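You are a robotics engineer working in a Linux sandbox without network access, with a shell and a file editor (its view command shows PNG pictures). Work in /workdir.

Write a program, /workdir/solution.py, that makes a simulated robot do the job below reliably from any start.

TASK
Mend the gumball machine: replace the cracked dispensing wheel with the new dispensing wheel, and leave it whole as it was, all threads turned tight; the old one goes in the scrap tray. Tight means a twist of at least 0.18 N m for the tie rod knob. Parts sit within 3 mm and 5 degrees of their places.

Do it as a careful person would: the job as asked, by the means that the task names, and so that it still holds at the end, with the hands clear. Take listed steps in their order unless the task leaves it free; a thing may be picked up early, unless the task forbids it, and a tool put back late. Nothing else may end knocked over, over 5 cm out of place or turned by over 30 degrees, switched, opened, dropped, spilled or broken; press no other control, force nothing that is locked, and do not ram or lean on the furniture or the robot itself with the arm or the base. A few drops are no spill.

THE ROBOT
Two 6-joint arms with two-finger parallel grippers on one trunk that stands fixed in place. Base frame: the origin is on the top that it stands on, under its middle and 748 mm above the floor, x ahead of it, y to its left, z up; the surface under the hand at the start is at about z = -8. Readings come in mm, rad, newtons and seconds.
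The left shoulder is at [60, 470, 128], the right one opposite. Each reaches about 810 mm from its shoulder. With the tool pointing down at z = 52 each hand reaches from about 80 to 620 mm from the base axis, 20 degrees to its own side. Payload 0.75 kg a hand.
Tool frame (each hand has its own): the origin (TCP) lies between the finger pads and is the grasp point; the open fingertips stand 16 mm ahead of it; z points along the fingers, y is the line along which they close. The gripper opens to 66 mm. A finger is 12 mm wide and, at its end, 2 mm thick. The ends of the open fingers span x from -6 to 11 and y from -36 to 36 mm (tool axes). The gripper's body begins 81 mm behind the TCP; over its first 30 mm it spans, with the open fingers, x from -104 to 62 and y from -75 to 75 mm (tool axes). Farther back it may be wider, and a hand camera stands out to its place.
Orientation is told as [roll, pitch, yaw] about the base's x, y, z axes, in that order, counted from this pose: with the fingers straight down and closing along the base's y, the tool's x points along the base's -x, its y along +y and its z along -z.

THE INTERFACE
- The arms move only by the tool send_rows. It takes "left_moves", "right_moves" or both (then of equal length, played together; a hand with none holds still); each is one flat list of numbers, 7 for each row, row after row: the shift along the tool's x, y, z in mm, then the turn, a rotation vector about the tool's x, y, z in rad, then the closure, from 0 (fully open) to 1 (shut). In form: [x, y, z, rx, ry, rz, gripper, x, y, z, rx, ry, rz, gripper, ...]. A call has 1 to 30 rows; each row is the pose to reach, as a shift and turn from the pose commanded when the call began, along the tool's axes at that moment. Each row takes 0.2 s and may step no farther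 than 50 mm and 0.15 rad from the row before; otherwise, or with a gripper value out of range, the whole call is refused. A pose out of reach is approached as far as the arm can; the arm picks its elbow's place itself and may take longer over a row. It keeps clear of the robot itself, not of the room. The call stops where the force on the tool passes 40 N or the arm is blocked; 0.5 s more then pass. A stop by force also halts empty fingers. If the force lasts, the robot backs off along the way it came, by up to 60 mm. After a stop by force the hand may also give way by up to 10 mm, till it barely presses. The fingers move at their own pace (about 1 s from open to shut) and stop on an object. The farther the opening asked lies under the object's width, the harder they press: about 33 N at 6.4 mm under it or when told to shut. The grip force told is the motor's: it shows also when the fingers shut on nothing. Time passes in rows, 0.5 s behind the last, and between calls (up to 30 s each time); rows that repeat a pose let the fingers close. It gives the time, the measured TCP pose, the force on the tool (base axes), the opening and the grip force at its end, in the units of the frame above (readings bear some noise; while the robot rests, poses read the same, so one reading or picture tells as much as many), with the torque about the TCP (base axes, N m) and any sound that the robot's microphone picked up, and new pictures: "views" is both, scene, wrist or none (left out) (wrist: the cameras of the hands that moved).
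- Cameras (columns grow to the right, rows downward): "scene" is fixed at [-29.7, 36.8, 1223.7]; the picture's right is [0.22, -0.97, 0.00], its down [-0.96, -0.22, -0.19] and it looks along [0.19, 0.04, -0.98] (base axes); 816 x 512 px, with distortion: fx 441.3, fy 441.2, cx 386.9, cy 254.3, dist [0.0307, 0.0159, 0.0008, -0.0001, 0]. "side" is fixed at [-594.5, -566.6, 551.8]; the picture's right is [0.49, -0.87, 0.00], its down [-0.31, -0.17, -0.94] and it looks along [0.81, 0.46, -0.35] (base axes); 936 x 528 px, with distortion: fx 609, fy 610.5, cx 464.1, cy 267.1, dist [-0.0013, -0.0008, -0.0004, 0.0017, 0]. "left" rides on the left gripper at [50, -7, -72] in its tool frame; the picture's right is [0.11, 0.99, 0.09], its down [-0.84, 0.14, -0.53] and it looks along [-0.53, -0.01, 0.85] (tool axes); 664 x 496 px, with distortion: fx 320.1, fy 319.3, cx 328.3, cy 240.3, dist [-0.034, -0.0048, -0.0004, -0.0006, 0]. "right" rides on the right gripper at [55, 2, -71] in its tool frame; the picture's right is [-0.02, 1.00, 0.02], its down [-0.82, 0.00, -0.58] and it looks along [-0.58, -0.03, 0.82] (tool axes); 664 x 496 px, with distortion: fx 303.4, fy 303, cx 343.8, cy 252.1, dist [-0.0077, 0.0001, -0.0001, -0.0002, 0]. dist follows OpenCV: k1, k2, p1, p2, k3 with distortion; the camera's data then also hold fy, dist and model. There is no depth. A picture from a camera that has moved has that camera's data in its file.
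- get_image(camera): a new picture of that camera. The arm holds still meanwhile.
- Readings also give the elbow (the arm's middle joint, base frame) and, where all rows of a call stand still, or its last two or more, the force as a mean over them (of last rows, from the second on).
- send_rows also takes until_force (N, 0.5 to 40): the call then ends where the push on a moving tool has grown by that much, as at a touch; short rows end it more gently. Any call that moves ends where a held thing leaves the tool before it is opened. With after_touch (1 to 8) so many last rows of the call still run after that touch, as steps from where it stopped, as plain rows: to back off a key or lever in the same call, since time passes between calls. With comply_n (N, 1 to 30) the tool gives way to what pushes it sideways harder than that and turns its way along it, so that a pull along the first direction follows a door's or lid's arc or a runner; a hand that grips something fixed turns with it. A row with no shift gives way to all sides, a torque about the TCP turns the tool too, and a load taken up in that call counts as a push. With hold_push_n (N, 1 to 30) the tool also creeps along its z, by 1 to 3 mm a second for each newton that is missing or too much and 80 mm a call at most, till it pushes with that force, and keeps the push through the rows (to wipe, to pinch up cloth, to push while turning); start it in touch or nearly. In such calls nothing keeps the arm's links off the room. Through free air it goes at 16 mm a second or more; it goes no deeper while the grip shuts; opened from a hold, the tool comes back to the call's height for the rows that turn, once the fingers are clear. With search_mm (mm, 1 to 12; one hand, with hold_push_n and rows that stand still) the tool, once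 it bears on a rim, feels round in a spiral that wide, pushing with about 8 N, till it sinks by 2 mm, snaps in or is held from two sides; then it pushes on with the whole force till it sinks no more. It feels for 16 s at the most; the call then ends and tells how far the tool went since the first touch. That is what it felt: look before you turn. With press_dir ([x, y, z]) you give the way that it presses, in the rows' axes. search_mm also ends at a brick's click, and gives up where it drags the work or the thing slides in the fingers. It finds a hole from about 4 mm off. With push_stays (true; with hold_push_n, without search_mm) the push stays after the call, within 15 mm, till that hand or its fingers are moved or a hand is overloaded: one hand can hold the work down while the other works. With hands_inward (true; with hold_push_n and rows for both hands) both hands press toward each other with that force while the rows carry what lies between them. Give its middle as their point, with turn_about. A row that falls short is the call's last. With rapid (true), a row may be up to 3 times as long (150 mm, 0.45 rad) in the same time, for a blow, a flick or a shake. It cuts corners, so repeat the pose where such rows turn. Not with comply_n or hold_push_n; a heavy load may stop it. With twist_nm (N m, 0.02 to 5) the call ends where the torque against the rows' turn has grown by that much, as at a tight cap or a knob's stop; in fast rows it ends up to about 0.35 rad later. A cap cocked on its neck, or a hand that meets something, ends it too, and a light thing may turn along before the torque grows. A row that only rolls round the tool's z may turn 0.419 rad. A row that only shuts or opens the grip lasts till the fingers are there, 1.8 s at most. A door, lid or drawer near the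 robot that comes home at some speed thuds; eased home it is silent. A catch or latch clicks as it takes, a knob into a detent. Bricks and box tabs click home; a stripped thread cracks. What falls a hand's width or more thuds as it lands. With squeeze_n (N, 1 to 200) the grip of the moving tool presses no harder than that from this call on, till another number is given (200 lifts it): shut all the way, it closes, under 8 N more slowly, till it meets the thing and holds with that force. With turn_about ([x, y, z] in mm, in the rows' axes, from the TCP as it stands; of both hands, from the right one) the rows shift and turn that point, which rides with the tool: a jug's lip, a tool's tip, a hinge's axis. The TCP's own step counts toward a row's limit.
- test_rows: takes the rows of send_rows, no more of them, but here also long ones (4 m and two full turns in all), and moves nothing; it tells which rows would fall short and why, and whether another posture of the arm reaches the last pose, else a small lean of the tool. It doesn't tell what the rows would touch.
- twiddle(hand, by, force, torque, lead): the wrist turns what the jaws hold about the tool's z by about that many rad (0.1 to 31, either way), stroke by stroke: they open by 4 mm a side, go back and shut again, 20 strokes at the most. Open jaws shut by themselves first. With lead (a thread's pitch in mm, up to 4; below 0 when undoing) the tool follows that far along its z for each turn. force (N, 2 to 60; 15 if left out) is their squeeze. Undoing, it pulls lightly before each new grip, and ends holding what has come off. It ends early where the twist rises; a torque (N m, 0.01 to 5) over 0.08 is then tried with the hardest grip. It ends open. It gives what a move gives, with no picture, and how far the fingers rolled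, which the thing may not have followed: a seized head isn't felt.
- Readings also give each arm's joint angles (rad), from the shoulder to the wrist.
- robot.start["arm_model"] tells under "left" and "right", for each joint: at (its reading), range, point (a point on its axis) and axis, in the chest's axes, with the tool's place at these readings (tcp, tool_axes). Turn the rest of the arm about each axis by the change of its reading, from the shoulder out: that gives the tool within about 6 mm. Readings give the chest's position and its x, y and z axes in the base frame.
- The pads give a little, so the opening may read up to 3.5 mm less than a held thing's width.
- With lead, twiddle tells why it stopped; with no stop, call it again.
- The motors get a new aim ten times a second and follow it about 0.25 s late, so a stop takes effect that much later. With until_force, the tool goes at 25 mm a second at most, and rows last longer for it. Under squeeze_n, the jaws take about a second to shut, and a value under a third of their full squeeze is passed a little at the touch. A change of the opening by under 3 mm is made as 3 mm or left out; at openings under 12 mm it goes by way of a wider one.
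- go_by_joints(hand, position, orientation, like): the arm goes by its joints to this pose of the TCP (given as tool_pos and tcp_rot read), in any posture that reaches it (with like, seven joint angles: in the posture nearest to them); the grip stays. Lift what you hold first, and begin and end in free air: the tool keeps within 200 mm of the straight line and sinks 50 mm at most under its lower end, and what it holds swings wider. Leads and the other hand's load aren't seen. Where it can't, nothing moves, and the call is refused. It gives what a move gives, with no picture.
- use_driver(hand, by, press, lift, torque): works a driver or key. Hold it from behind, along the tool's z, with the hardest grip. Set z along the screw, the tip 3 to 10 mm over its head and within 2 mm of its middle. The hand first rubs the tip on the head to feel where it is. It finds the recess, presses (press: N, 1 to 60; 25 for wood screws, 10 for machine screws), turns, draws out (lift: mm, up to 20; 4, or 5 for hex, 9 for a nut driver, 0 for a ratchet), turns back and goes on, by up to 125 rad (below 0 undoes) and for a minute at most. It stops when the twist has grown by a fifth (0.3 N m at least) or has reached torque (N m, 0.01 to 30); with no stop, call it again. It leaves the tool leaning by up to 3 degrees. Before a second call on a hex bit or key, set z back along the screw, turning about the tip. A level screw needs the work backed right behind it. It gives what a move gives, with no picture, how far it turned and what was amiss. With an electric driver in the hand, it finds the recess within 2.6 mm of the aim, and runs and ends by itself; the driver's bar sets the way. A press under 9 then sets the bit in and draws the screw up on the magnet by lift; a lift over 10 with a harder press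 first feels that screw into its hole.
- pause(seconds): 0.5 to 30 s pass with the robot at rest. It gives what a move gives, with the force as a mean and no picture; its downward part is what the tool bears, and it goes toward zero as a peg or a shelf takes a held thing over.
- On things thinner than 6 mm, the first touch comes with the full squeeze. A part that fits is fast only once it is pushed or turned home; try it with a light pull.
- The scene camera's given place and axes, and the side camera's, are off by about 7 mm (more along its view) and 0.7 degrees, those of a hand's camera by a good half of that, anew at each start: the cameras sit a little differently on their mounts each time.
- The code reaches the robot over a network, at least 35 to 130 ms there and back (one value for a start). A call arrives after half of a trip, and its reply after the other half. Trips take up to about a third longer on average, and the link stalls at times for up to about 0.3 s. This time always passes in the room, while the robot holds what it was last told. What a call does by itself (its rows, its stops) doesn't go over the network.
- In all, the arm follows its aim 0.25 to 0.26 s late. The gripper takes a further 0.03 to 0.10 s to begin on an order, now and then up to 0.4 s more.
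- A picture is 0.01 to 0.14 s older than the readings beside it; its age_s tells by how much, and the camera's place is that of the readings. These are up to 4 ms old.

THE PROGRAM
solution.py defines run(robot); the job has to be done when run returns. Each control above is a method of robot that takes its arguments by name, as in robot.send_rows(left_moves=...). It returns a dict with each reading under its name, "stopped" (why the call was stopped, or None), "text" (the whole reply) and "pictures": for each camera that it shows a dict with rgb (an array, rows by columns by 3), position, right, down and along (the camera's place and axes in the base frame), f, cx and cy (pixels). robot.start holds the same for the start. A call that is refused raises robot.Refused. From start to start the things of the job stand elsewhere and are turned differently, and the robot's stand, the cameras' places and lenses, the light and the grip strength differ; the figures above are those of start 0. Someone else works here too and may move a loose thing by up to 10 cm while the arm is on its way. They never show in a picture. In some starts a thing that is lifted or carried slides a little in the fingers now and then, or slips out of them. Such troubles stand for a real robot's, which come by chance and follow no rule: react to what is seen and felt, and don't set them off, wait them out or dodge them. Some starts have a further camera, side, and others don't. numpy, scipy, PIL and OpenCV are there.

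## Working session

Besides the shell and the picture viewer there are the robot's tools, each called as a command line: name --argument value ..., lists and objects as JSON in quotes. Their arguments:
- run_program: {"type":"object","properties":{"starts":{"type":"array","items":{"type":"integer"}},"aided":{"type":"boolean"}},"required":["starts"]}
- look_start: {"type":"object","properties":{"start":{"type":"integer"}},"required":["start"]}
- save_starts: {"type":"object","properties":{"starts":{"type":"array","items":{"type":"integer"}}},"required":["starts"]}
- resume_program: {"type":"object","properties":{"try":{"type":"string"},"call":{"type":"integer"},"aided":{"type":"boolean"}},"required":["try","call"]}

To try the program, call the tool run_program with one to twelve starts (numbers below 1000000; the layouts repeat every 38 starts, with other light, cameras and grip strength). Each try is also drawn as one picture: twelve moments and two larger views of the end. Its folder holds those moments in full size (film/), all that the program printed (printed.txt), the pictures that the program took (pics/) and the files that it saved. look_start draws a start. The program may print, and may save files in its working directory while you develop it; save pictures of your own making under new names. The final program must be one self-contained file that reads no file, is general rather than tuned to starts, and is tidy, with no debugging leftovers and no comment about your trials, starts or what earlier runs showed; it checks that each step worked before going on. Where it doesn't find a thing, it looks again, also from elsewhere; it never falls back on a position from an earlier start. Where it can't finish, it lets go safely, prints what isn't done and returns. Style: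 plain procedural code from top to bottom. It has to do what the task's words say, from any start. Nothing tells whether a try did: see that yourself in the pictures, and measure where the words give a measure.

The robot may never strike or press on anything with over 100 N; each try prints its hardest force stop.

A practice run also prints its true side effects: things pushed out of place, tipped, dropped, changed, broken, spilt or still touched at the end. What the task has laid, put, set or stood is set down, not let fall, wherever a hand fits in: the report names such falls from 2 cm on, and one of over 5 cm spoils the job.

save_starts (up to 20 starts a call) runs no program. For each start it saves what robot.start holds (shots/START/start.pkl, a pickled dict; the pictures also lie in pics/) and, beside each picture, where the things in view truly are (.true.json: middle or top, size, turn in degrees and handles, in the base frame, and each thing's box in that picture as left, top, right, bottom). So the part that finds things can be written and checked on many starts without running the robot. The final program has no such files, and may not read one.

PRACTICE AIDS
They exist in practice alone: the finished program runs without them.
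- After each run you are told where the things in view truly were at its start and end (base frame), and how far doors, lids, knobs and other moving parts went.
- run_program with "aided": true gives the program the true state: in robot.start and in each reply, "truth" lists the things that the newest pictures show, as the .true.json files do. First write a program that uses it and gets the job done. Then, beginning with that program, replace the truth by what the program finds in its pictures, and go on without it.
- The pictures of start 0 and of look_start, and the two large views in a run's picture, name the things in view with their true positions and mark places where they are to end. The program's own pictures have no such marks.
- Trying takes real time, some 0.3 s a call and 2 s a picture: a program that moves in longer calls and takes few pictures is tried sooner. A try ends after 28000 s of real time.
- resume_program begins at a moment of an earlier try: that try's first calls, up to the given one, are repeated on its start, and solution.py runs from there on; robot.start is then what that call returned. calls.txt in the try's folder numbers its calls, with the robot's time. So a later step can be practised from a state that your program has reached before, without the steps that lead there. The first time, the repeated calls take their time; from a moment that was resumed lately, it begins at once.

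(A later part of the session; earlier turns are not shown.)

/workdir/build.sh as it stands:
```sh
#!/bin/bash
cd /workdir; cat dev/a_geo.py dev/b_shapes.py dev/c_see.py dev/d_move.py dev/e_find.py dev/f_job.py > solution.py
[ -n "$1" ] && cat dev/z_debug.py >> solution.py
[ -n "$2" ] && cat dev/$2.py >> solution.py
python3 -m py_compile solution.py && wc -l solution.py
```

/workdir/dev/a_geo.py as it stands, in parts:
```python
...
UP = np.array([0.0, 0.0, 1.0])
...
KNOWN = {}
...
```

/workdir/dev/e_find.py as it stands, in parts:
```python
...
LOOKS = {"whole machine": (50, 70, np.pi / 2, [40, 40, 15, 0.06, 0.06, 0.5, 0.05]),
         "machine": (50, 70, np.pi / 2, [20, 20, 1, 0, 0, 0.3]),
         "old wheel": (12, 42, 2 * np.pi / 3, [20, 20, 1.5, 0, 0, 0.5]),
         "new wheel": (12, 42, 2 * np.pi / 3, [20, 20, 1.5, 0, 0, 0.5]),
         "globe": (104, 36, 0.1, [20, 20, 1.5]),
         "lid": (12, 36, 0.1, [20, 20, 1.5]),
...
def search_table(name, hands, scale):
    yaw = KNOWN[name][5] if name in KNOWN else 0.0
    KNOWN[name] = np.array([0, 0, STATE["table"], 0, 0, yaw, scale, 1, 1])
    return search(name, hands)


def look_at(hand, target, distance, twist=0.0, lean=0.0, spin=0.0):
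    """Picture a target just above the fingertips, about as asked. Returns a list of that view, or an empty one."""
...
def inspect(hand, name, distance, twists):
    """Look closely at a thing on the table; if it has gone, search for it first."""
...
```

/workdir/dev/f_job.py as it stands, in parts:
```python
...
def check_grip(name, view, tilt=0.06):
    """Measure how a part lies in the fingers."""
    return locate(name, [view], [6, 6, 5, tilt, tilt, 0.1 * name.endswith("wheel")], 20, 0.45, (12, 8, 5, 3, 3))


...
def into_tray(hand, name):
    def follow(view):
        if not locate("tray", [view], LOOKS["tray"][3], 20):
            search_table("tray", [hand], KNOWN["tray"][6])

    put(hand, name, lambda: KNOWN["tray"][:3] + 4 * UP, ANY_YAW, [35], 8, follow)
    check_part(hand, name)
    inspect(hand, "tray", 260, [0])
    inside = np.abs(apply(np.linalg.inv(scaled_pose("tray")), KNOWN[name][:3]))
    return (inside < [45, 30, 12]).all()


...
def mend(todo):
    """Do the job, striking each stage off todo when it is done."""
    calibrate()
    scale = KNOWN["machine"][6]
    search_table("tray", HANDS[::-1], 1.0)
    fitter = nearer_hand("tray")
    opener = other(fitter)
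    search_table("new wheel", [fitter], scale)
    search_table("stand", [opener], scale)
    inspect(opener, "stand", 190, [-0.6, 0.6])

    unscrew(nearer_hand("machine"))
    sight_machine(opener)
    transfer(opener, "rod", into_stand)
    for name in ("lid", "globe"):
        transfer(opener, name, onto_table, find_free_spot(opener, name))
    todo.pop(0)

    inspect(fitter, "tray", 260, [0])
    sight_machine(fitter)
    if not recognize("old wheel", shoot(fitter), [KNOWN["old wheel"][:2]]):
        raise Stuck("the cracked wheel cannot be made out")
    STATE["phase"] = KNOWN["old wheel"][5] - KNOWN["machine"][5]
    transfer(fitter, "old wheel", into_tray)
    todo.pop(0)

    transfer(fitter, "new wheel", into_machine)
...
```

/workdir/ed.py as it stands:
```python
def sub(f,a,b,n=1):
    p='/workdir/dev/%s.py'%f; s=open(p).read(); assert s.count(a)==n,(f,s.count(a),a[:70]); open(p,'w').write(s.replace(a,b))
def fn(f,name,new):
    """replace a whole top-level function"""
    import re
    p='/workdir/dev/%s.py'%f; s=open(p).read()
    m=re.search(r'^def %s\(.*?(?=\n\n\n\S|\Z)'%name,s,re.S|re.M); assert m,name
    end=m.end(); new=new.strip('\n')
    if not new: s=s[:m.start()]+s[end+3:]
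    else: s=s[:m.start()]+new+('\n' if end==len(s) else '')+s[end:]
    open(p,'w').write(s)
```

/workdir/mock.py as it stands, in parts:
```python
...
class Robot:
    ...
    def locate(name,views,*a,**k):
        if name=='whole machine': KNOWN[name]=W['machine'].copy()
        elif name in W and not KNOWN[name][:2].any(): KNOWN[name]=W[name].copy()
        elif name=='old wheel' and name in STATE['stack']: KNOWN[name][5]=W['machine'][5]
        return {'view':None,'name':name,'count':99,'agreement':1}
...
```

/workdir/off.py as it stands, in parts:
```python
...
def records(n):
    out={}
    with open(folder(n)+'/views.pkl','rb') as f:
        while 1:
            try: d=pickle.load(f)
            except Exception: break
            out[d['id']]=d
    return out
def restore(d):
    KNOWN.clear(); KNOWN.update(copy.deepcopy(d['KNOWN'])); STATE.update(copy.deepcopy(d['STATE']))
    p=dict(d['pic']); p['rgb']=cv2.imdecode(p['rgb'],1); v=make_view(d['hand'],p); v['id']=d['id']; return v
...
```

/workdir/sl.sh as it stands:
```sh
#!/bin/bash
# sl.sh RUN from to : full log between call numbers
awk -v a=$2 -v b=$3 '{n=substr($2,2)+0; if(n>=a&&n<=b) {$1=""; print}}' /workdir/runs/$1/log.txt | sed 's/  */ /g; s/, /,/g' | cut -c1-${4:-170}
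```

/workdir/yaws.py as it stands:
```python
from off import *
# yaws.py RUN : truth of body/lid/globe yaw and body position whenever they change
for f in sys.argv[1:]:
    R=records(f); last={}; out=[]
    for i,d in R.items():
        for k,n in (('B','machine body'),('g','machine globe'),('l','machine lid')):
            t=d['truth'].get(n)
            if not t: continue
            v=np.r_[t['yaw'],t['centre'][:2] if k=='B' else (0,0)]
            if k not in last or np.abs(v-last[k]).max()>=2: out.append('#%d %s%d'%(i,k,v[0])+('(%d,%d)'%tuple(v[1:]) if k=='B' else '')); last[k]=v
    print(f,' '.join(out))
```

```bash
cd /workdir && python3 - <<'EOF'
from ed import *
fn('e_find','inspect','''
def sight_tray(hand):
    """Look closely at the tray; if it has gone, search for it."""
    views = look_at(hand, KNOWN["tray"][:3] + 25 * UP, 260)
    if not (views and locate("tray", views, LOOKS["tray"][3], 28, 0.6)):
        search_table("tray", [hand], KNOWN["tray"][6])
''')
sub('f_job','inspect(hand, "tray", 260, [0])','sight_tray(hand)')
sub('f_job','inspect(fitter, "tray", 260, [0])','sight_tray(fitter)')
sub('f_job','''    inspect(opener, "stand", 190, [-0.6, 0.6])
''','')
sub('z_debug','inspect','sight_tray gauge_rod')
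EOF
python3 mock.py 1 1 22 3; cat > t4.py <<'EOF'
from off import *
import off
S=pickle.load(open('/tmp/rodset.pkl','rb'))
out=[]
for run,i,d in S:
    v=restore(d); check_grip('rod',v); s=locate('rod',[{**v,'detail':'seated rod'}],[6,6,5],20,0,(12,8,5,3,3)); out.append(round(s['agreement'],2))
print(sorted(map(float,out)))
EOF
python3 t4.py; ./build.sh debug
```

```text
22 t294 rod -0.5 | @260,180 | lid -0.0 | @40,200 | glo -0.0 | old -0.0 | new 0.3 | glo 0.0 | lid -0.3 | rod -1.6
3 t295 rod 0.5 | @280,-140 | lid -0.0 | @40,-200 | glo -0.0 | old -0.0 | new 0.3 | glo 0.0 | lid -0.0 | rod 1.6
[0.76, 0.86, 0.87, 0.87, 0.89, 0.89, 0.9, 0.9, 0.91, 0.91, 0.91, 0.92, 0.93, 0.93, 0.93, 0.93, 0.94, 0.94, 0.95, 0.95, 0.96, 0.96, 0.96, 0.96, 0.96, 0.96, 0.96, 0.96, 0.96, 0.97, 0.97, 0.98, 0.98, 0.98, 0.98, 0.98, 0.98, 0.99, 0.99, 0.99, 0.99, 0.99, 0.99, 0.99, 1.0, 1.0, 1.0, 1.0, 1.0, 1.0, 1.0]
1497 solution.py
```

run_program --starts '[21,37,8,11,27,4,7,9,12,19,22,24]' --aided true

```text
start 21: the program ran to its end; ended at 647 s after 481 calls; force stops 0; side effects: none; picture: runs/024_start21/film.png
truly, at the start (base frame, mm): new dispensing wheel middle [72.0, -291.0, 12.0], turned -24.0 degrees; machine globe middle [143.0, -14.0, 147.0], turned -88.0 degrees; machine lid middle [143.0, -14.0, 205.0], turned -88.0 degrees; tie rod knob middle [143.0, -14.0, 169.0], turned -88.0 degrees; cracked dispensing wheel middle [142.0, -14.0, 94.0], turned -88.0 degrees; gum scrap top [187.0, -292.0, 2.0], turned -91.0 degrees; machine leaflet middle [447.0, -317.0, 121.0], turned -91.0 degrees; scrap tray middle [187.0, -292.0, 15.0], turned -91.0 degrees; machine body middle [138.0, -14.0, 55.0], turned -88.0 degrees
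truly, at the end (base frame, mm): new dispensing wheel middle [133.0, 0.0, 94.0], turned -100.0 degrees; machine globe middle [133.0, 0.0, 147.0], turned -99.0 degrees; machine lid middle [134.0, 0.0, 205.0], turned -100.0 degrees; tie rod knob middle [133.0, 0.0, 169.0], turned -168.0 degrees; cracked dispensing wheel middle [187.0, -294.0, 16.0], turned -110.0 degrees; gum scrap top [187.0, -292.0, 2.0], turned -91.0 degrees; scrap tray middle [187.0, -292.0, 15.0], turned -91.0 degrees; machine body middle [128.0, 0.0, 55.0], turned -100.0 degrees; machine leaflet middle [447.0, -317.0, 121.0], turned -91.0 degrees
The machine is mended.

start 37: the program ran to its end; ended at 658 s after 446 calls; force stops 0; side effects: none; picture: runs/024_start37/film.png
truly, at the start (base frame, mm): new dispensing wheel middle [33.0, -299.0, 11.0], turned 47.0 degrees; machine globe middle [176.0, -36.0, 155.0], turned -83.0 degrees; machine lid middle [176.0, -36.0, 217.0], turned -83.0 degrees; tie rod knob middle [176.0, -36.0, 178.0], turned -83.0 degrees; cracked dispensing wheel middle [176.0, -36.0, 99.0], turned -83.0 degrees; gum scrap top [170.0, -313.0, 0.0], turned -109.0 degrees; machine leaflet middle [414.0, -239.0, 119.0], turned -77.0 degrees; scrap tray middle [170.0, -313.0, 13.0], turned -109.0 degrees
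truly, at the end (base frame, mm): new dispensing wheel middle [174.0, -32.0, 99.0], turned 34.0 degrees; machine globe middle [174.0, -32.0, 155.0], turned -78.0 degrees; machine lid middle [173.0, -32.0, 217.0], turned -88.0 degrees; tie rod knob middle [173.0, -32.0, 178.0], turned -20.0 degrees; cracked dispensing wheel middle [172.0, -303.0, 15.0], turned -99.0 degrees; gum scrap top [170.0, -313.0, 0.0], turned -109.0 degrees; scrap tray middle [170.0, -313.0, 13.0], turned -109.0 degrees; machine body middle [168.0, -32.0, 57.0], turned -86.0 degrees; machine leaflet middle [414.0, -239.0, 119.0], turned -77.0 degrees
The machine is mended.

start 8: the program ran to its end; ended at 865 s after 568 calls; force stops 0; side effects: none; picture: runs/024_start8/film.png
truly, at the start (base frame, mm): new dispensing wheel middle [40.0, -273.0, 4.0], turned -39.0 degrees; machine globe middle [195.0, -23.0, 140.0], turned -96.0 degrees; machine lid middle [195.0, -23.0, 198.0], turned -96.0 degrees; tie rod knob middle [195.0, -23.0, 162.0], turned -96.0 degrees; cracked dispensing wheel middle [195.0, -23.0, 87.0], turned -96.0 degrees; gum scrap top [236.0, -294.0, -6.0], turned -81.0 degrees; machine leaflet middle [421.0, -151.0, 124.0], turned -86.0 degrees; scrap tray middle [236.0, -294.0, 9.0], turned -81.0 degrees; machine body middle [190.0, -22.0, 48.0], turned -96.0 degrees
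truly, at the end (base frame, mm): new dispensing wheel middle [195.0, -26.0, 87.0], turned -6.0 degrees; machine globe middle [195.0, -24.0, 140.0], turned -61.0 degrees; machine lid middle [195.0, -25.0, 198.0], turned 160.0 degrees; tie rod knob middle [197.0, -25.0, 169.0], turned -130.0 degrees; cracked dispensing wheel middle [238.0, -290.0, 9.0], turned -120.0 degrees; gum scrap top [236.0, -294.0, -6.0], turned -81.0 degrees; scrap tray middle [236.0, -294.0, 9.0], turned -81.0 degrees; machine body middle [189.0, -25.0, 48.0], turned -95.0 degrees; machine leaflet middle [421.0, -151.0, 124.0], turned -86.0 degrees
Stopped: the tie rod does not come tight. Not done: tightening the knob.

start 11: the program ran to its end; ended at 608 s after 445 calls; force stops 0; side effects: none; picture: runs/024_start11/film.png
truly, at the start (base frame, mm): new dispensing wheel middle [115.0, -177.0, 9.0], turned 174.0 degrees; machine globe middle [198.0, -43.0, 156.0], turned -98.0 degrees; machine lid middle [198.0, -43.0, 220.0], turned -98.0 degrees; tie rod knob middle [198.0, -43.0, 180.0], turned -98.0 degrees; cracked dispensing wheel middle [198.0, -43.0, 99.0], turned -98.0 degrees; gum scrap top [227.0, -323.0, -2.0], turned -81.0 degrees; machine leaflet middle [456.0, -354.0, 125.0], turned -100.0 degrees; scrap tray middle [227.0, -323.0, 10.0], turned -81.0 degrees; machine body middle [193.0, -42.0, 56.0], turned -98.0 degrees
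truly, at the end (base frame, mm): new dispensing wheel middle [195.0, -42.0, 99.0], turned 142.0 degrees; machine globe middle [196.0, -42.0, 156.0], turned -99.0 degrees; machine lid middle [195.0, -42.0, 220.0], turned -92.0 degrees; tie rod knob middle [195.0, -42.0, 180.0], turned 127.0 degrees; cracked dispensing wheel middle [225.0, -323.0, 13.0], turned -127.0 degrees; gum scrap top [227.0, -323.0, -2.0], turned -81.0 degrees; scrap tray middle [227.0, -323.0, 10.0], turned -81.0 degrees; machine body middle [190.0, -41.0, 56.0], turned -98.0 degrees; machine leaflet middle [456.0, -354.0, 125.0], turned -100.0 degrees
The machine is mended.

start 27: the program ran to its end; ended at 619 s after 466 calls; force stops 0; side effects: none; picture: runs/024_start27/film.png
truly, at the start (base frame, mm): new dispensing wheel middle [39.0, -129.0, 9.0], turned -6.0 degrees; machine globe middle [175.0, 16.0, 140.0], turned -76.0 degrees; machine lid middle [175.0, 16.0, 197.0], turned -76.0 degrees; tie rod knob middle [175.0, 16.0, 162.0], turned -76.0 degrees; cracked dispensing wheel middle [175.0, 16.0, 89.0], turned -76.0 degrees; gum scrap top [205.0, -250.0, 0.0], turned -82.0 degrees; machine leaflet middle [465.0, -117.0, 135.0], turned -97.0 degrees; scrap tray middle [205.0, -250.0, 14.0], turned -82.0 degrees; machine body middle [171.0, 15.0, 51.0], turned -76.0 degrees
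truly, at the end (base frame, mm): new dispensing wheel middle [175.0, 18.0, 89.0], turned 44.0 degrees; machine globe middle [174.0, 19.0, 140.0], turned -76.0 degrees; machine lid middle [175.0, 18.0, 197.0], turned -75.0 degrees; tie rod knob middle [174.0, 18.0, 162.0], turned 77.0 degrees; cracked dispensing wheel middle [207.0, -249.0, 14.0], turned -101.0 degrees; gum scrap top [205.0, -250.0, 0.0], turned -82.0 degrees; scrap tray middle [205.0, -250.0, 14.0], turned -82.0 degrees; machine body middle [170.0, 17.0, 51.0], turned -77.0 degrees
The machine is mended.

start 4: the program ran to its end; ended at 612 s after 424 calls; force stops 0; side effects: none; picture: runs/024_start4/film.png
truly, at the start (base frame, mm): new dispensing wheel middle [42.0, -194.0, 12.0], turned 17.0 degrees; machine globe middle [156.0, 1.0, 159.0], turned -92.0 degrees; machine lid middle [156.0, 1.0, 222.0], turned -92.0 degrees; tie rod knob middle [156.0, 1.0, 183.0], turned -92.0 degrees; cracked dispensing wheel middle [155.0, 2.0, 102.0], turned -92.0 degrees; gum scrap top [196.0, -266.0, 0.0], turned -86.0 degrees; machine leaflet middle [425.0, -311.0, 132.0], turned -83.0 degrees; scrap tray middle [196.0, -266.0, 13.0], turned -86.0 degrees; machine body middle [151.0, 2.0, 59.0], turned -92.0 degrees
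truly, at the end (base frame, mm): new dispensing wheel middle [156.0, 2.0, 102.0], turned 28.0 degrees; machine globe middle [156.0, 3.0, 159.0], turned -92.0 degrees; machine lid middle [157.0, 3.0, 222.0], turned -92.0 degrees; tie rod knob middle [156.0, 3.0, 183.0], turned -47.0 degrees; cracked dispensing wheel middle [196.0, -265.0, 16.0], turned -109.0 degrees; gum scrap top [196.0, -266.0, 0.0], turned -86.0 degrees; scrap tray middle [196.0, -266.0, 13.0], turned -86.0 degrees; machine leaflet middle [425.0, -311.0, 132.0], turned -83.0 degrees; machine body middle [151.0, 3.0, 59.0], turned -91.0 degrees
The machine is mended.

start 7: the program ran to its end; ended at 583 s after 447 calls; force stops 0; side effects: none; picture: runs/024_start7/film.png
truly, at the start (base frame, mm): new dispensing wheel middle [7.0, -165.0, 11.0], turned -83.0 degrees; machine globe middle [194.0, 49.0, 161.0], turned -107.0 degrees; machine lid middle [194.0, 49.0, 225.0], turned -107.0 degrees; tie rod knob middle [194.0, 49.0, 185.0], turned -107.0 degrees; cracked dispensing wheel middle [194.0, 49.0, 102.0], turned -107.0 degrees; gum scrap top [182.0, -236.0, -1.0], turned -94.0 degrees; machine leaflet middle [436.0, -124.0, 124.0], turned -115.0 degrees; scrap tray middle [182.0, -236.0, 13.0], turned -94.0 degrees; machine body middle [189.0, 51.0, 59.0], turned -107.0 degrees
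truly, at the end (base frame, mm): new dispensing wheel middle [194.0, 48.0, 102.0], turned -107.0 degrees; machine globe middle [194.0, 49.0, 161.0], turned -108.0 degrees; machine lid middle [194.0, 50.0, 225.0], turned -110.0 degrees; tie rod knob middle [194.0, 49.0, 185.0], turned -86.0 degrees; cracked dispensing wheel middle [181.0, -235.0, 15.0], turned -121.0 degrees; gum scrap top [182.0, -236.0, -1.0], turned -94.0 degrees; scrap tray middle [182.0, -236.0, 13.0], turned -94.0 degrees; machine body middle [189.0, 51.0, 59.0], turned -107.0 degrees
The machine is mended.

start 9: the program ran to its end; ended at 632 s after 463 calls; force stops 0; side effects: none; picture: runs/024_start9/film.png
truly, at the start (base frame, mm): new dispensing wheel middle [85.0, -147.0, 8.0], turned 84.0 degrees; machine globe middle [202.0, 0.0, 149.0], turned -87.0 degrees; machine lid middle [202.0, 0.0, 210.0], turned -87.0 degrees; tie rod knob middle [202.0, 0.0, 172.0], turned -87.0 degrees; cracked dispensing wheel middle [202.0, 0.0, 94.0], turned -87.0 degrees; gum scrap top [204.0, -253.0, -3.0], turned -101.0 degrees; machine leaflet middle [422.0, -356.0, 116.0], turned -108.0 degrees; scrap tray middle [204.0, -253.0, 11.0], turned -101.0 degrees; machine body middle [197.0, -1.0, 53.0], turned -87.0 degrees
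truly, at the end (base frame, mm): new dispensing wheel middle [195.0, -2.0, 94.0], turned 29.0 degrees; machine globe middle [197.0, -2.0, 149.0], turned -90.0 degrees; machine lid middle [196.0, -2.0, 210.0], turned -95.0 degrees; tie rod knob middle [196.0, -1.0, 172.0], turned 169.0 degrees; cracked dispensing wheel middle [205.0, -250.0, 12.0], turned -101.0 degrees; gum scrap top [204.0, -253.0, -3.0], turned -101.0 degrees; scrap tray middle [204.0, -253.0, 11.0], turned -101.0 degrees; machine leaflet middle [422.0, -356.0, 116.0], turned -108.0 degrees; machine body middle [191.0, -1.0, 53.0], turned -90.0 degrees
The machine is mended.

start 12: the program ran to its end; ended at 594 s after 450 calls; force stops 0; side effects: none; picture: runs/024_start12/film.png
truly, at the start (base frame, mm): new dispensing wheel middle [63.0, -213.0, 10.0], turned 47.0 degrees; machine globe middle [153.0, -6.0, 163.0], turned -87.0 degrees; machine lid middle [153.0, -6.0, 228.0], turned -87.0 degrees; tie rod knob middle [153.0, -6.0, 187.0], turned -87.0 degrees; cracked dispensing wheel middle [153.0, -6.0, 103.0], turned -87.0 degrees; gum scrap top [205.0, -257.0, -2.0], turned -84.0 degrees; machine leaflet middle [455.0, -170.0, 136.0], turned -86.0 degrees; scrap tray middle [205.0, -257.0, 12.0], turned -84.0 degrees
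truly, at the end (base frame, mm): new dispensing wheel middle [155.0, -3.0, 103.0], turned 33.0 degrees; machine globe middle [154.0, -3.0, 163.0], turned -87.0 degrees; machine lid middle [154.0, -3.0, 228.0], turned -91.0 degrees; tie rod knob middle [155.0, -3.0, 187.0], turned 110.0 degrees; cracked dispensing wheel middle [206.0, -254.0, 14.0], turned -110.0 degrees; gum scrap top [205.0, -257.0, -2.0], turned -84.0 degrees; scrap tray middle [205.0, -257.0, 13.0], turned -84.0 degrees; machine body middle [149.0, -4.0, 59.0], turned -87.0 degrees
The machine is mended.

start 19: the program ran to its end; ended at 601 s after 443 calls; force stops 0; side effects: none; picture: runs/024_start19/film.png
truly, at the start (base frame, mm): new dispensing wheel middle [46.0, -164.0, 9.0], turned 178.0 degrees; machine globe middle [160.0, 10.0, 151.0], turned -79.0 degrees; machine lid middle [160.0, 10.0, 213.0], turned -79.0 degrees; tie rod knob middle [160.0, 10.0, 174.0], turned -79.0 degrees; cracked dispensing wheel middle [160.0, 10.0, 95.0], turned -79.0 degrees; gum scrap top [174.0, -266.0, -2.0], turned -89.0 degrees; machine leaflet middle [471.0, -270.0, 136.0], turned -86.0 degrees; scrap tray middle [174.0, -266.0, 12.0], turned -89.0 degrees
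truly, at the end (base frame, mm): new dispensing wheel middle [160.0, 8.0, 95.0], turned 161.0 degrees; machine globe middle [161.0, 6.0, 151.0], turned -80.0 degrees; machine lid middle [161.0, 6.0, 213.0], turned -78.0 degrees; tie rod knob middle [160.0, 7.0, 174.0], turned 50.0 degrees; cracked dispensing wheel middle [175.0, -267.0, 13.0], turned -101.0 degrees; gum scrap top [174.0, -266.0, -2.0], turned -89.0 degrees; scrap tray middle [174.0, -266.0, 12.0], turned -89.0 degrees; machine body middle [155.0, 6.0, 54.0], turned -79.0 degrees; machine leaflet middle [471.0, -270.0, 136.0], turned -86.0 degrees
The machine is mended.

start 22: the program ran to its end; ended at 617 s after 436 calls; force stops 0; side effects: none; picture: runs/024_start22/film.png
truly, at the start (base frame, mm): new dispensing wheel middle [16.0, -198.0, 8.0], turned 101.0 degrees; machine globe middle [172.0, -2.0, 149.0], turned -97.0 degrees; machine lid middle [172.0, -2.0, 210.0], turned -97.0 degrees; tie rod knob middle [172.0, -2.0, 172.0], turned -97.0 degrees; cracked dispensing wheel middle [172.0, -2.0, 94.0], turned -97.0 degrees; gum scrap top [210.0, -261.0, -2.0], turned -82.0 degrees; machine leaflet middle [489.0, -163.0, 136.0], turned -105.0 degrees; scrap tray middle [210.0, -261.0, 12.0], turned -82.0 degrees; machine body middle [167.0, -2.0, 53.0], turned -97.0 degrees
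truly, at the end (base frame, mm): new dispensing wheel middle [173.0, -4.0, 94.0], turned 22.0 degrees; machine globe middle [172.0, -3.0, 149.0], turned -99.0 degrees; machine lid middle [173.0, -3.0, 209.0], turned -94.0 degrees; tie rod knob middle [173.0, -3.0, 172.0], turned -120.0 degrees; cracked dispensing wheel middle [209.0, -261.0, 13.0], turned -119.0 degrees; gum scrap top [210.0, -261.0, -2.0], turned -82.0 degrees; scrap tray middle [210.0, -261.0, 12.0], turned -82.0 degrees; machine body middle [168.0, -2.0, 53.0], turned -98.0 degrees
The machine is mended.

start 24: the program ran to its end; ended at 622 s after 460 calls; force stops 0; side effects: none; picture: runs/024_start24/film.png
truly, at the start (base frame, mm): new dispensing wheel middle [28.0, -198.0, 14.0], turned 142.0 degrees; machine globe middle [147.0, 17.0, 162.0], turned -81.0 degrees; machine lid middle [147.0, 17.0, 226.0], turned -81.0 degrees; tie rod knob middle [147.0, 17.0, 186.0], turned -81.0 degrees; cracked dispensing wheel middle [147.0, 17.0, 105.0], turned -81.0 degrees; gum scrap top [181.0, -259.0, 3.0], turned -82.0 degrees; machine leaflet middle [432.0, -221.0, 125.0], turned -97.0 degrees; scrap tray middle [181.0, -259.0, 17.0], turned -82.0 degrees
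truly, at the end (base frame, mm): new dispensing wheel middle [147.0, 19.0, 105.0], turned 159.0 degrees; machine globe middle [147.0, 18.0, 162.0], turned -80.0 degrees; machine lid middle [147.0, 17.0, 226.0], turned -85.0 degrees; tie rod knob middle [147.0, 18.0, 186.0], turned 117.0 degrees; cracked dispensing wheel middle [182.0, -257.0, 19.0], turned -100.0 degrees; gum scrap top [181.0, -259.0, 3.0], turned -82.0 degrees; scrap tray middle [181.0, -259.0, 17.0], turned -82.0 degrees; machine body middle [142.0, 17.0, 62.0], turned -81.0 degrees; machine leaflet middle [432.0, -221.0, 125.0], turned -97.0 degrees
The machine is mended.
```

```bash
cd /workdir && cp -r dev bak/dev_024; python3 st.py 24; python3 yaws.py 024_start21 024_start8 | cut -c1-900; grep -n "into_machine(left rod" runs/024_start8/log.txt
```

```text
4 t611.6 F14 ?w?w?t?n?s free rod:S(1) lid:T(-1) glo:T(0) old:Y(0) new:M(0) glo:M(0) lid:M(-0) rod:M(-1) tight0.39
7 t582.9 F18 ?w?w?t?n?s free rod:S(-1) lid:T(-2) glo:T(0) old:Y(-0) new:M(0) glo:M(1) lid:M(-0) rod:M(-2) tight0.40
8 t864.6 F15 ?w?w?t?n?s free rod:S(-1) lid:T(-1) glo:T(2) old:Y(1) new:M(1) glo:M(1) lid:M(-1) rod:M(4)(4)(3)
9 t631.6 F16 ?w?w?t?n?s free rod:S(-0) lid:T(-1) glo:T(1) old:Y(0) new:M(-0) glo:M(1) lid:<lid#317 x>AGAIN?lM(-1) rod:M(0) tight0.37
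11 t607.8 F15 ?w?w?t?n?s free rod:S(-1) lid:T(-0) glo:T(1) old:Y(0) new:M(-0) glo:M(1) lid:M(0) rod:M(-2) tight0.34
12 t594.4 F13 ?w?w?t?n?s free rod:S(-0) lid:T(-2) glo:T(1) old:Y(1) new:M(0) glo:M(1) lid:M(-0) rod:M(-1) tight0.40
19 t601.3 F15 ?w?w?t?n?s free rod:S(-1) lid:T(0) glo:T(3) old:Y(-0) new:<new#259 x>AGAIN?nM(1) glo:M(1) lid:M(-0) rod:M(-3) tight0.36
21 t647.4 F15 ?w?w?t?n?s<sta#52 0.60><sta#56 0.63><sta#60 0.66><sta#64 x> free rod:S<sta#169 0.65>(37)(-2) lid:T(-3) glo:T(1) old:Y(-1) new:M(1) glo:M(1) lid:M(1) rod:M(-1) tight0.33
22 t617.0 F15 ?w?w?t?n?s free rod:S(-0) lid:T(-1) glo:T(1) old:Y(0) new:M(0) glo:M(1) lid:M(-0) rod:M(0) tight0.35
24 t622.4 F18 ?w?w?t?n?s free rod:S(-1) lid:T(-1) glo:T(2) old:Y(2) new:M(0) glo:M(1) lid:M(-1) rod:M(-2) tight0.34
27 t618.8 F14 ?w?w?t?n?s free rod:S(1) lid:T(-1) glo:T(-1) old:Y(-0) new:M(1) glo:M(8)(1) lid:<lid#337 x>AGAIN?lM(1) rod:M(-0) tight0.33
37 t658.2 F13 ?w?w<who#34 0.63>?t?n<new#44 0.65><new#46 x>?s free rod:S(-0) lid:T(-1) glo:T(2) old:Y(1) new:M(1) glo:M(1) lid:M(0) rod:M(0) tight0.35
024_start21 #2 B-88(138,-14) #2 g-88 #2 l-88 #213 l-80 #236 g-111 #322 g-87 #344 l-89 #388 B-88(138,-12) #412 B-90(136,-10) #412 g-89 #420 B-93(133,-6) #420 g-92 #420 l-94 #441 B-95(132,-5) #441 g-94 #441 l-96 #448 B-98(129,-1) #448 g-97 #448 l-99 #463 B-100(128,0) #463 g-99
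024_start8 #2 B-96(190,-22) #2 g-96 #2 l-96 #189 l-81 #214 g-111 #295 g-97 #316 l-96 #437 l-99 #447 g-94 #456 B-95(188,-25) #456 g-85 #456 l-103 #466 l-111 #473 g-83 #473 l-116 #481 l-121 #490 g-81 #490 l-126 #502 g-76 #511 g-73 #511 l-131 #519 g-69 #528 g-67 #528 l-129 #536 g-64 #541 l-133 #549 l-136 #557 g-62 #557 l-138 #562 g-60
519: 464.5 #335    into_machine(left rod)
```

```bash
cd /workdir && ./sl.sh 024_start8 335 362 170 | grep -v "settle(\|travel("; ./sl.sh 024_start8 398 430 170 | grep -v "settle(\|travel("; python3 - <<'EOF'
from off import *
R=records('024_start8')
for i,d in R.items():
    if 325<i<460: print(i,d['hand'][0],*['%s %s t%s'%(k,np.array(d['truth'][n]['centre']).astype(int),d['truth'][n].get('tilt')) for k,n in (('R','tie rod knob'),('L','machine lid'),('G','machine globe'),('W','new dispensing wheel')) if n in d['truth']])
EOF
```

```text
 #335 . l n8 P[181. 302.4 180.1] h-2.36 l1.19 F[-0.5,-0.4,-3.4] T[0.04,-0.11,-0.03] gap 26.2 gf 31
 #335 into_machine(left rod)
 #335 put(left rod 3.50 )
 #335 gauge_rod(left)
 #336 . l n3 P[188.7 294.4 186.6] h-2.35 l1.18 F[0.7,1.0,1.5] T[-0.03,0.07,-0.02] gap 26.2 gf 31
 #337 locate(rod v337 20 0.45 ) -> sight(0.99 n157) [180.2 286.2 192.8 | -0.6 -0.1 -40.0 | 0.886 1.00 1.00] ERR [-10.7 0.5 -2.5] yaw 113.0 tilt 1
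 #337 locate(rod v337 14 0.90 ) -> sight(1.00 n48) [180.2 286.2 192.8 | -0.9 0.3 -40.0 | 0.886 1.00 1.00] ERR [-11.1 0.2 -2.5] yaw 113.0 tilt 1
 #337 locate(stand v337 14 0.45) -> sight(0.98 n66) [168.2 294.2 -10.0 | 0.0 0.0 5.6 | 0.887 1.00 1.00]
 #337 gauge_rod -> sight(0.98 n66)
 #338 . l n18 P[203.3 -3.9 352.8] h-1.59 l1.15 F[1.2,-2.1,1.6] T[0.07,0.01,-0.02] gap 26.2 gf 31
 #339 locate(rod v339 20 0.45 ) -> sight(0.91 n156) [202.9 -15.6 359.1 | 0.6 -0.2 3.6 | 0.886 1.00 1.00] ERR [-6.8 0.2 -1.1] yaw 157.0 tilt 1
 #340 watch_machine(right 8) -> sight(0.88 n48) [187.1 -21.1 -10.4 | 0.0 0.0 -6.3 | 0.886 1.00 1.00]
 #340 locate(lid v339 20 0.45) -> sight(1.00 n40) [187.6 -18.9 185.4 | -0.5 -0.3 -6.7 | 0.886 1.00 1.00] ERR [-7.5 1.2 -0.2] yaw -96.0 tilt 0
 #341 . l n4 P[187.7 -9.5 338.5] h-1.59 l1.15 F[2.6,-5.5,0.5] T[0.05,0.03,-0.1] gap 26.2 gf 31
 #342 . l n2 P[185.8 -7. 344.5] h-1.60 l1.16 F[0.0,-0.6,-4.2] T[-0.03,-0.02,0.05] gap 26.2 gf 31
 #343 . l n1 P[187.8 -6.9 346.2] h-1.59 l1.17 F[-0.2,-0.5,-3.8] T[0.02,-0.01,-0.08] gap 26.2 gf 31
 #344 . l n1 P[190.4 -6.9 347.6] h-1.58 l1.16 F[1.1,-0.7,-3.2] T[0.02,0.04,-0.04] gap 26.2 gf 31
 #345 . l n1 P[186.4 -7.1 349.9] h-1.60 l1.17 F[2.6,-3.7,0.7] T[-0.04,-0.01,-0.03] gap 26.2 gf 31
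 #346 . l n1 P[188.2 -7.1 348.8] h-1.59 l1.17 F[1.0,0.4,1.1] T[0.08,-0.01,-0.09] gap 26.2 gf 31
 #346 lower(left P[187.9 -7.3 228.6] h-1.59 l1.16 )
 #347 . l n2 P[188.4 -7. 344.2] h-1.59 l1.17 F[0.7,-1.5,2.6] T[0.06,0.02,-0.03] gap 26.2 gf 31
 #348 . l n2 P[187.5 -7.3 339. ] h-1.59 l1.16 F[0.2,-0.6,1.4] T[0.02,-0.01,0.01] gap 26.2 gf 30
 #349 . l n2 P[187.5 -7.9 334.8] h-1.59 l1.16 F[0.2,-0.9,1.9] T[0.05,0.01,-0.05] gap 26.2 gf 31
 #350 . l n2 P[186.8 -7.5 329.1] h-1.59 l1.16 F[0.2,-1.2,2.3] T[0.05,-0.01,-0.02] gap 26.2 gf 31
 #351 . l n8 P[187.8 -7.3 298.1] h-1.58 l1.16 F[1.9,0.0,3.4] T[0.02,0.02,-0.05] gap 26.2 gf 31
 #352 . l n8 P[186.9 -8.5 267.1] h-1.59 l1.16 F[-0.5,-0.4,1.7] T[0.02,0.0,-0.01] gap 26.2 gf 31
 #353 . l n6 P[189.2 -9.1 241.6] h-1.58 l1.17 F[0.1,-0.4,2.0] T[0.03,0.03,-0.06] gap 26.2 gf 31
 #354 . l n2 P[189.4 -8.7 234.2] h-1.58 l1.16 F[0.2,-1.1,0.9] T[-0.02,0.03,-0.04] gap 26.2 gf 31
 #355 . l n2 P[189. -9. 232.9] h-1.59 l1.17 F[0.4,-0.4,5.4] T[0.12,-0.12,0.07] gap 26.2 gf 31
 #356 . l n2 P[188.7 -8.5 232.7] h-1.59 l1.17 F[-0.5,-0.3,6.9] T[-0.28,0.01,0.01] gap 26.2 gf 31
 #357 . l n2 P[188.2 -8.5 232.7] h-1.59 l1.17 F[0.5,0.8,9.1] T[-0.2,-0.11,0.14] gap 26.2 gf 31
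 #358 . l n2 P[186.9 -9.9 232.6] h-1.59 l1.17 F[-1.3,2.6,11.8] T[-0.02,0.02,-0.07] gap 26.2 gf 31
 #359 . l n1 P[186.9 -9.6 233. ] h-1.59 l1.14 F[-0.1,-0.6,0.6] T[0.03,0.0,0.03] gap 26.2 gf 31
 #359 lower -> 3.93
 #360 . l n17 P[187. -7. 347.7] h-1.60 l1.15 F[-1.0,0.6,-3.0] T[-0.03,-0.12,0.0] gap 26.2 gf 31
 #360 gauge_rod(left)
 #361 . l n18 P[189.3 291.5 187.5] h-2.51 l1.18 F[1.1,0.3,2.0] T[-0.02,0.1,0.01] gap 26.2 gf 31
 #362 locate(rod v362 20 0.45 ) -> sight(0.96 n156) [179.7 285.1 194.0 | -1.9 -0.6 -49.1 | 0.886 1.00 1.00] ERR [-9.6 0.8 -1.1] yaw 104.0 tilt 3
 #362 locate(rod v362 14 0.90 ) -> sight(1.00 n44) [179.7 285.1 194.0 | -2.6 0.6 -49.1 | 0.886 1.00 1.00] ERR [-11. 0. -1.1] yaw 104.0 tilt 3
 #362 locate(stand v362 14 0.45) -> sight(0.98 n65) [168.1 293.9 -9.8 | 0.0 0.0 5.7 | 0.887 1.00 1.00]
 #362 gauge_rod -> sight(0.98 n65)
 #398 . l n8 P[187.1 -8.2 295.8] h-1.60 l1.12 F[0.5,-2.1,2.5] T[0.09,0.01,-0.03] gap 26.2 gf 31
 #399 . l n8 P[186.8 -7.4 260.6] h-1.59 l1.10 F[0.7,-0.9,2.9] T[0.03,0.0,-0.03] gap 26.2 gf 31
 #400 . l n4 P[188.6 -7.2 244.4] h-1.59 l1.11 F[-0.6,-0.3,1.3] T[0.02,-0.01,0.06] gap 26.2 gf 30
 #401 . l n2 P[189.6 -7.9 237.6] h-1.58 l1.10 F[0.3,-0.5,4.2] T[0.11,0.06,-0.09] gap 26.2 gf 31
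 #402 . l n2 P[188.7 -8.3 237.3] h-1.59 l1.13 F[-0.8,-0.2,6.8] T[0.08,0.21,-0.04] gap 26.2 gf 31
 #403 . l n2 P[189. -8.2 237.2] h-1.59 l1.13 F[-0.2,1.2,8.9] T[0.01,0.18,0.0] gap 26.2 gf 31
 #404 . l n2 P[189.1 -7.9 237.2] h-1.59 l1.13 F[-0.5,0.1,10.7] T[-0.19,0.2,0.0] gap 26.2 gf 30
 #405 . l n1 P[189.2 -6.6 237.5] h-1.59 l1.09 F[-1.9,1.6,0.1] T[-0.21,0.08,0.02] gap 26.2 gf 31
 #405 lower -> 3.44
 #406 locate(rod v406 20 0.45 ) -> sight(0.98 n95) [188.9 -18.1 238.7 | 1.5 -0.3 3.4 | 0.886 1.00 1.00] ERR [-7.8 2.6 -2.5] yaw 152.0 tilt 1
 #407 . l n1 P[189.3 -6.5 237.4] h-1.60 l1.09 F[-0.4,1.0,0.2] T[0.08,-0.03,-0.11] gap 48.3 gf 0
 #408 . l n8 P[189. 28.4 267.4] h-1.60 l1.07 F[1.6,-6.3,0.8] T[-0.03,-0.03,0.03] gap 48.3 gf 0
 #408 into_machine -> True
 #408 screw_in(right)
 #408 sight_machine(right)
 #409 . l n30 P[123.8 231.4 311.9] h-0.55 l0.36 F[1.1,-0.1,-2.4] T[-0.04,0.04,0.06] gap 65.9 gf 0
 #410 . l n11 P[103. 303.2 330.7] h-1.33 l0.13 F[1.1,0.0,-2.4] T[-0.06,-0.02,-0.01] gap 65.9 gf 0
 #411 watch_machine(left) -> sight(0.83 n42) [188.7 -23.1 -10.4 | 0.0 0.0 -5.1 | 0.886 1.00 1.00]
 #412 . r n12 P[ 137.4 -160. 158.2] h1.29 l0.60 F[1.4,0.5,2.3] T[-0.08,0.03,0.0] gap 65.9 gf 0
 #413 locate(machine v413 20) -> sight(0.92 n116) [187.8 -21.8 -10.4 | 0.0 0.0 -5.4 | 0.886 1.00 1.00]
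 #414 . r n10 P[172.5 -75.6 252.4] h1.30 l0.01 F[-1.1,-5.1,-3.0] T[0.03,0.02,-0.02] gap 49.9 gf 0
 #415 . r n8 P[188.4 -21.3 240.5] h1.29 l0.00 F[-2.5,-7.5,-4.5] T[0.05,-0.08,0.04] gap 49.9 gf 0
 #415 grip_knob(right 8.00 -2.20)
 #416 . r n6 P[189.4 -19.1 240.1] h-2.81 l0.00 F[-0.9,-3.0,-1.0] T[0.09,0.01,-0.01] gap 49.9 gf 0
 #417 locate(lid v417 20 0.45) -> sight(0.90 n81) [188.3 -20.5 185.2 | -0.5 -0.3 -5.9 | 0.886 1.00 1.00] ERR [-6.8 1.7 -0.4] yaw -96.0 tilt 0
 #418 . r n1 P[188. -18.1 236.5] h-2.77 l0.00 F[1.9,6.0,2.3] T[-0.1,-0.05,-0.05] gap 49.9 gf 0
 #419 . r n1 P[187.6 -19.7 237.2] h-2.78 l0.00 F[2.4,8.0,2.5] T[0.01,-0.01,0.08] gap 49.9 gf 0
 #420 . r n1 P[187.7 -19.9 236.8] h-2.78 l0.00 F[2.5,4.5,0.7] T[-0.08,0.0,-0.04] gap 49.9 gf 0
 #421 . r n1 P[187.7 -19.8 236.8] h-2.78 l0.00 F[0.8,5.2,3.2] T[-0.06,-0.02,-0.02] gap 26.6 gf 30
 #422 . r n15 P[187.3 -20.1 236.7] h-0.89 l0.00 F[0.5,1.0,1.1] T[-0.04,0.01,0.03] gap 26.6 gf 31
 #423 . r n1 P[187.3 -20.1 236.7] h-0.89 l0.00 F[0.1,3.2,0.4] T[-0.03,-0.01,-0.01] gap 42.6 gf 0
 #423 grip_knob(right 7.12 -2.20)
 #424 . r n11 P[187.4 -21. 234.4] h-2.81 l0.01 F[-0.1,-0.4,-2.3] T[0.06,0.02,-0.05] gap 42.6 gf 0
 #425 locate(lid v425 20 0.45) -> sight(0.92 n74) [187.9 -19.9 184.6 | -0.5 -0.3 -5.9 | 0.886 1.00 1.00] ERR [-7.2 1.2 -1. ] yaw -96.0 tilt 0
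 #426 . r n1 P[187.1 -21.5 234.4] h-2.79 l0.01 F[-0.7,-2.1,-0.5] T[0.04,-0.05,-0.01] gap 26.2 gf 31
 #427 . r n15 P[187.7 -20.7 234.4] h-0.90 l0.01 F[1.4,0.2,0.4] T[0.01,0.09,0.07] gap 26.2 gf 31
 #428 . r n1 P[187.6 -21. 234.4] h-0.91 l0.01 F[0.2,-0.3,-1.6] T[0.04,-0.08,0.02] gap 42.2 gf 0
 #428 grip_knob(right 6.25 -2.20)
 #429 . r n12 P[187.8 -20.7 233.1] h-2.80 l0.01 F[0.5,2.2,-0.4] T[0.05,0.0,-0.05] gap 42.2 gf 0
 #430 locate(lid v430 20 0.45) -> sight(0.96 n72) [187.8 -20.7 184.3 | -0.5 -0.3 -5.9 | 0.886 1.00 1.00] ERR [-6.3 1.4 -1.3] yaw -97.0 tilt 0
326 l R [181 293  68] t2 L [195 -20 198] t0 G [195 -21 140] t0 W [195 -24  87] t0
329 l R [181 293  68] t2 L [195 -20 198] t0 G [195 -21 140] t0 W [195 -24  87] t0
337 l R [191 285 127] t1 L [195 -20 198] t0 G [195 -21 140] t0 W [195 -24  87] t0
339 l R [210 -15 292] t1 L [195 -20 198] t0 G [195 -21 140] t0 W [195 -24  87] t0
340 r R [210 -16 292] t1 L [195 -20 198] t0 G [195 -21 140] t0 W [195 -24  87] t0
362 l R [190 282 127] t3 L [194 -20 198] t0 G [194 -22 140] t0 W [195 -24  87] t0
364 l R [206 -16 291] t1 L [194 -20 198] t0 G [194 -22 140] t0 W [195 -24  87] t0
365 r R [207 -16 291] t1 L [194 -20 198] t0 G [194 -22 140] t0 W [195 -24  87] t0
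387 l R [192 285 123] t2 L [194 -23 198] t0 G [195 -22 140] t0 W [195 -24  87] t0
389 l R [204 -17 294] t1 L [194 -23 198] t0 G [195 -22 140] t0 W [195 -24  87] t0
390 r R [204 -17 293] t1 L [194 -23 198] t0 G [195 -22 140] t0 W [195 -24  87] t0
406 l R [197 -19 173] t1 L [196 -20 199] t0 G [195 -21 140] t0 W [195 -24  87] t0
411 l R [196 -21 173] t3 L [195 -22 198] t0 G [195 -21 140] t0 W [195 -24  87] t0
413 r R [196 -21 173] t3 L [195 -22 198] t0 G [195 -21 140] t0 W [195 -24  87] t0
417 r R [196 -21 173] t3 L [195 -22 198] t0 G [195 -21 140] t0 W [195 -24  87] t0
425 r R [194 -21 173] t3 L [195 -21 198] t0 G [195 -21 140] t0 W [195 -24  87] t0
430 r R [194 -23 173] t4 L [194 -22 198] t0 G [195 -21 140] t0 W [195 -24  87] t0
437 r R [198 -20 169] t5 L [196 -20 198] t0 G [195 -21 140] t0 W [195 -24  87] t0
442 r R [193 -17 168] t7 L [195 -21 198] t0 G [195 -21 140] t0 W [196 -24  87] t0
447 r R [197 -28 169] t7 L [196 -24 198] t0 G [196 -23 140] t0 W [194 -22  87] t0
456 r R [199 -23 164] t8 L [194 -27 198] t0 G [193 -26 140] t0 W [192 -26  87] t0
```

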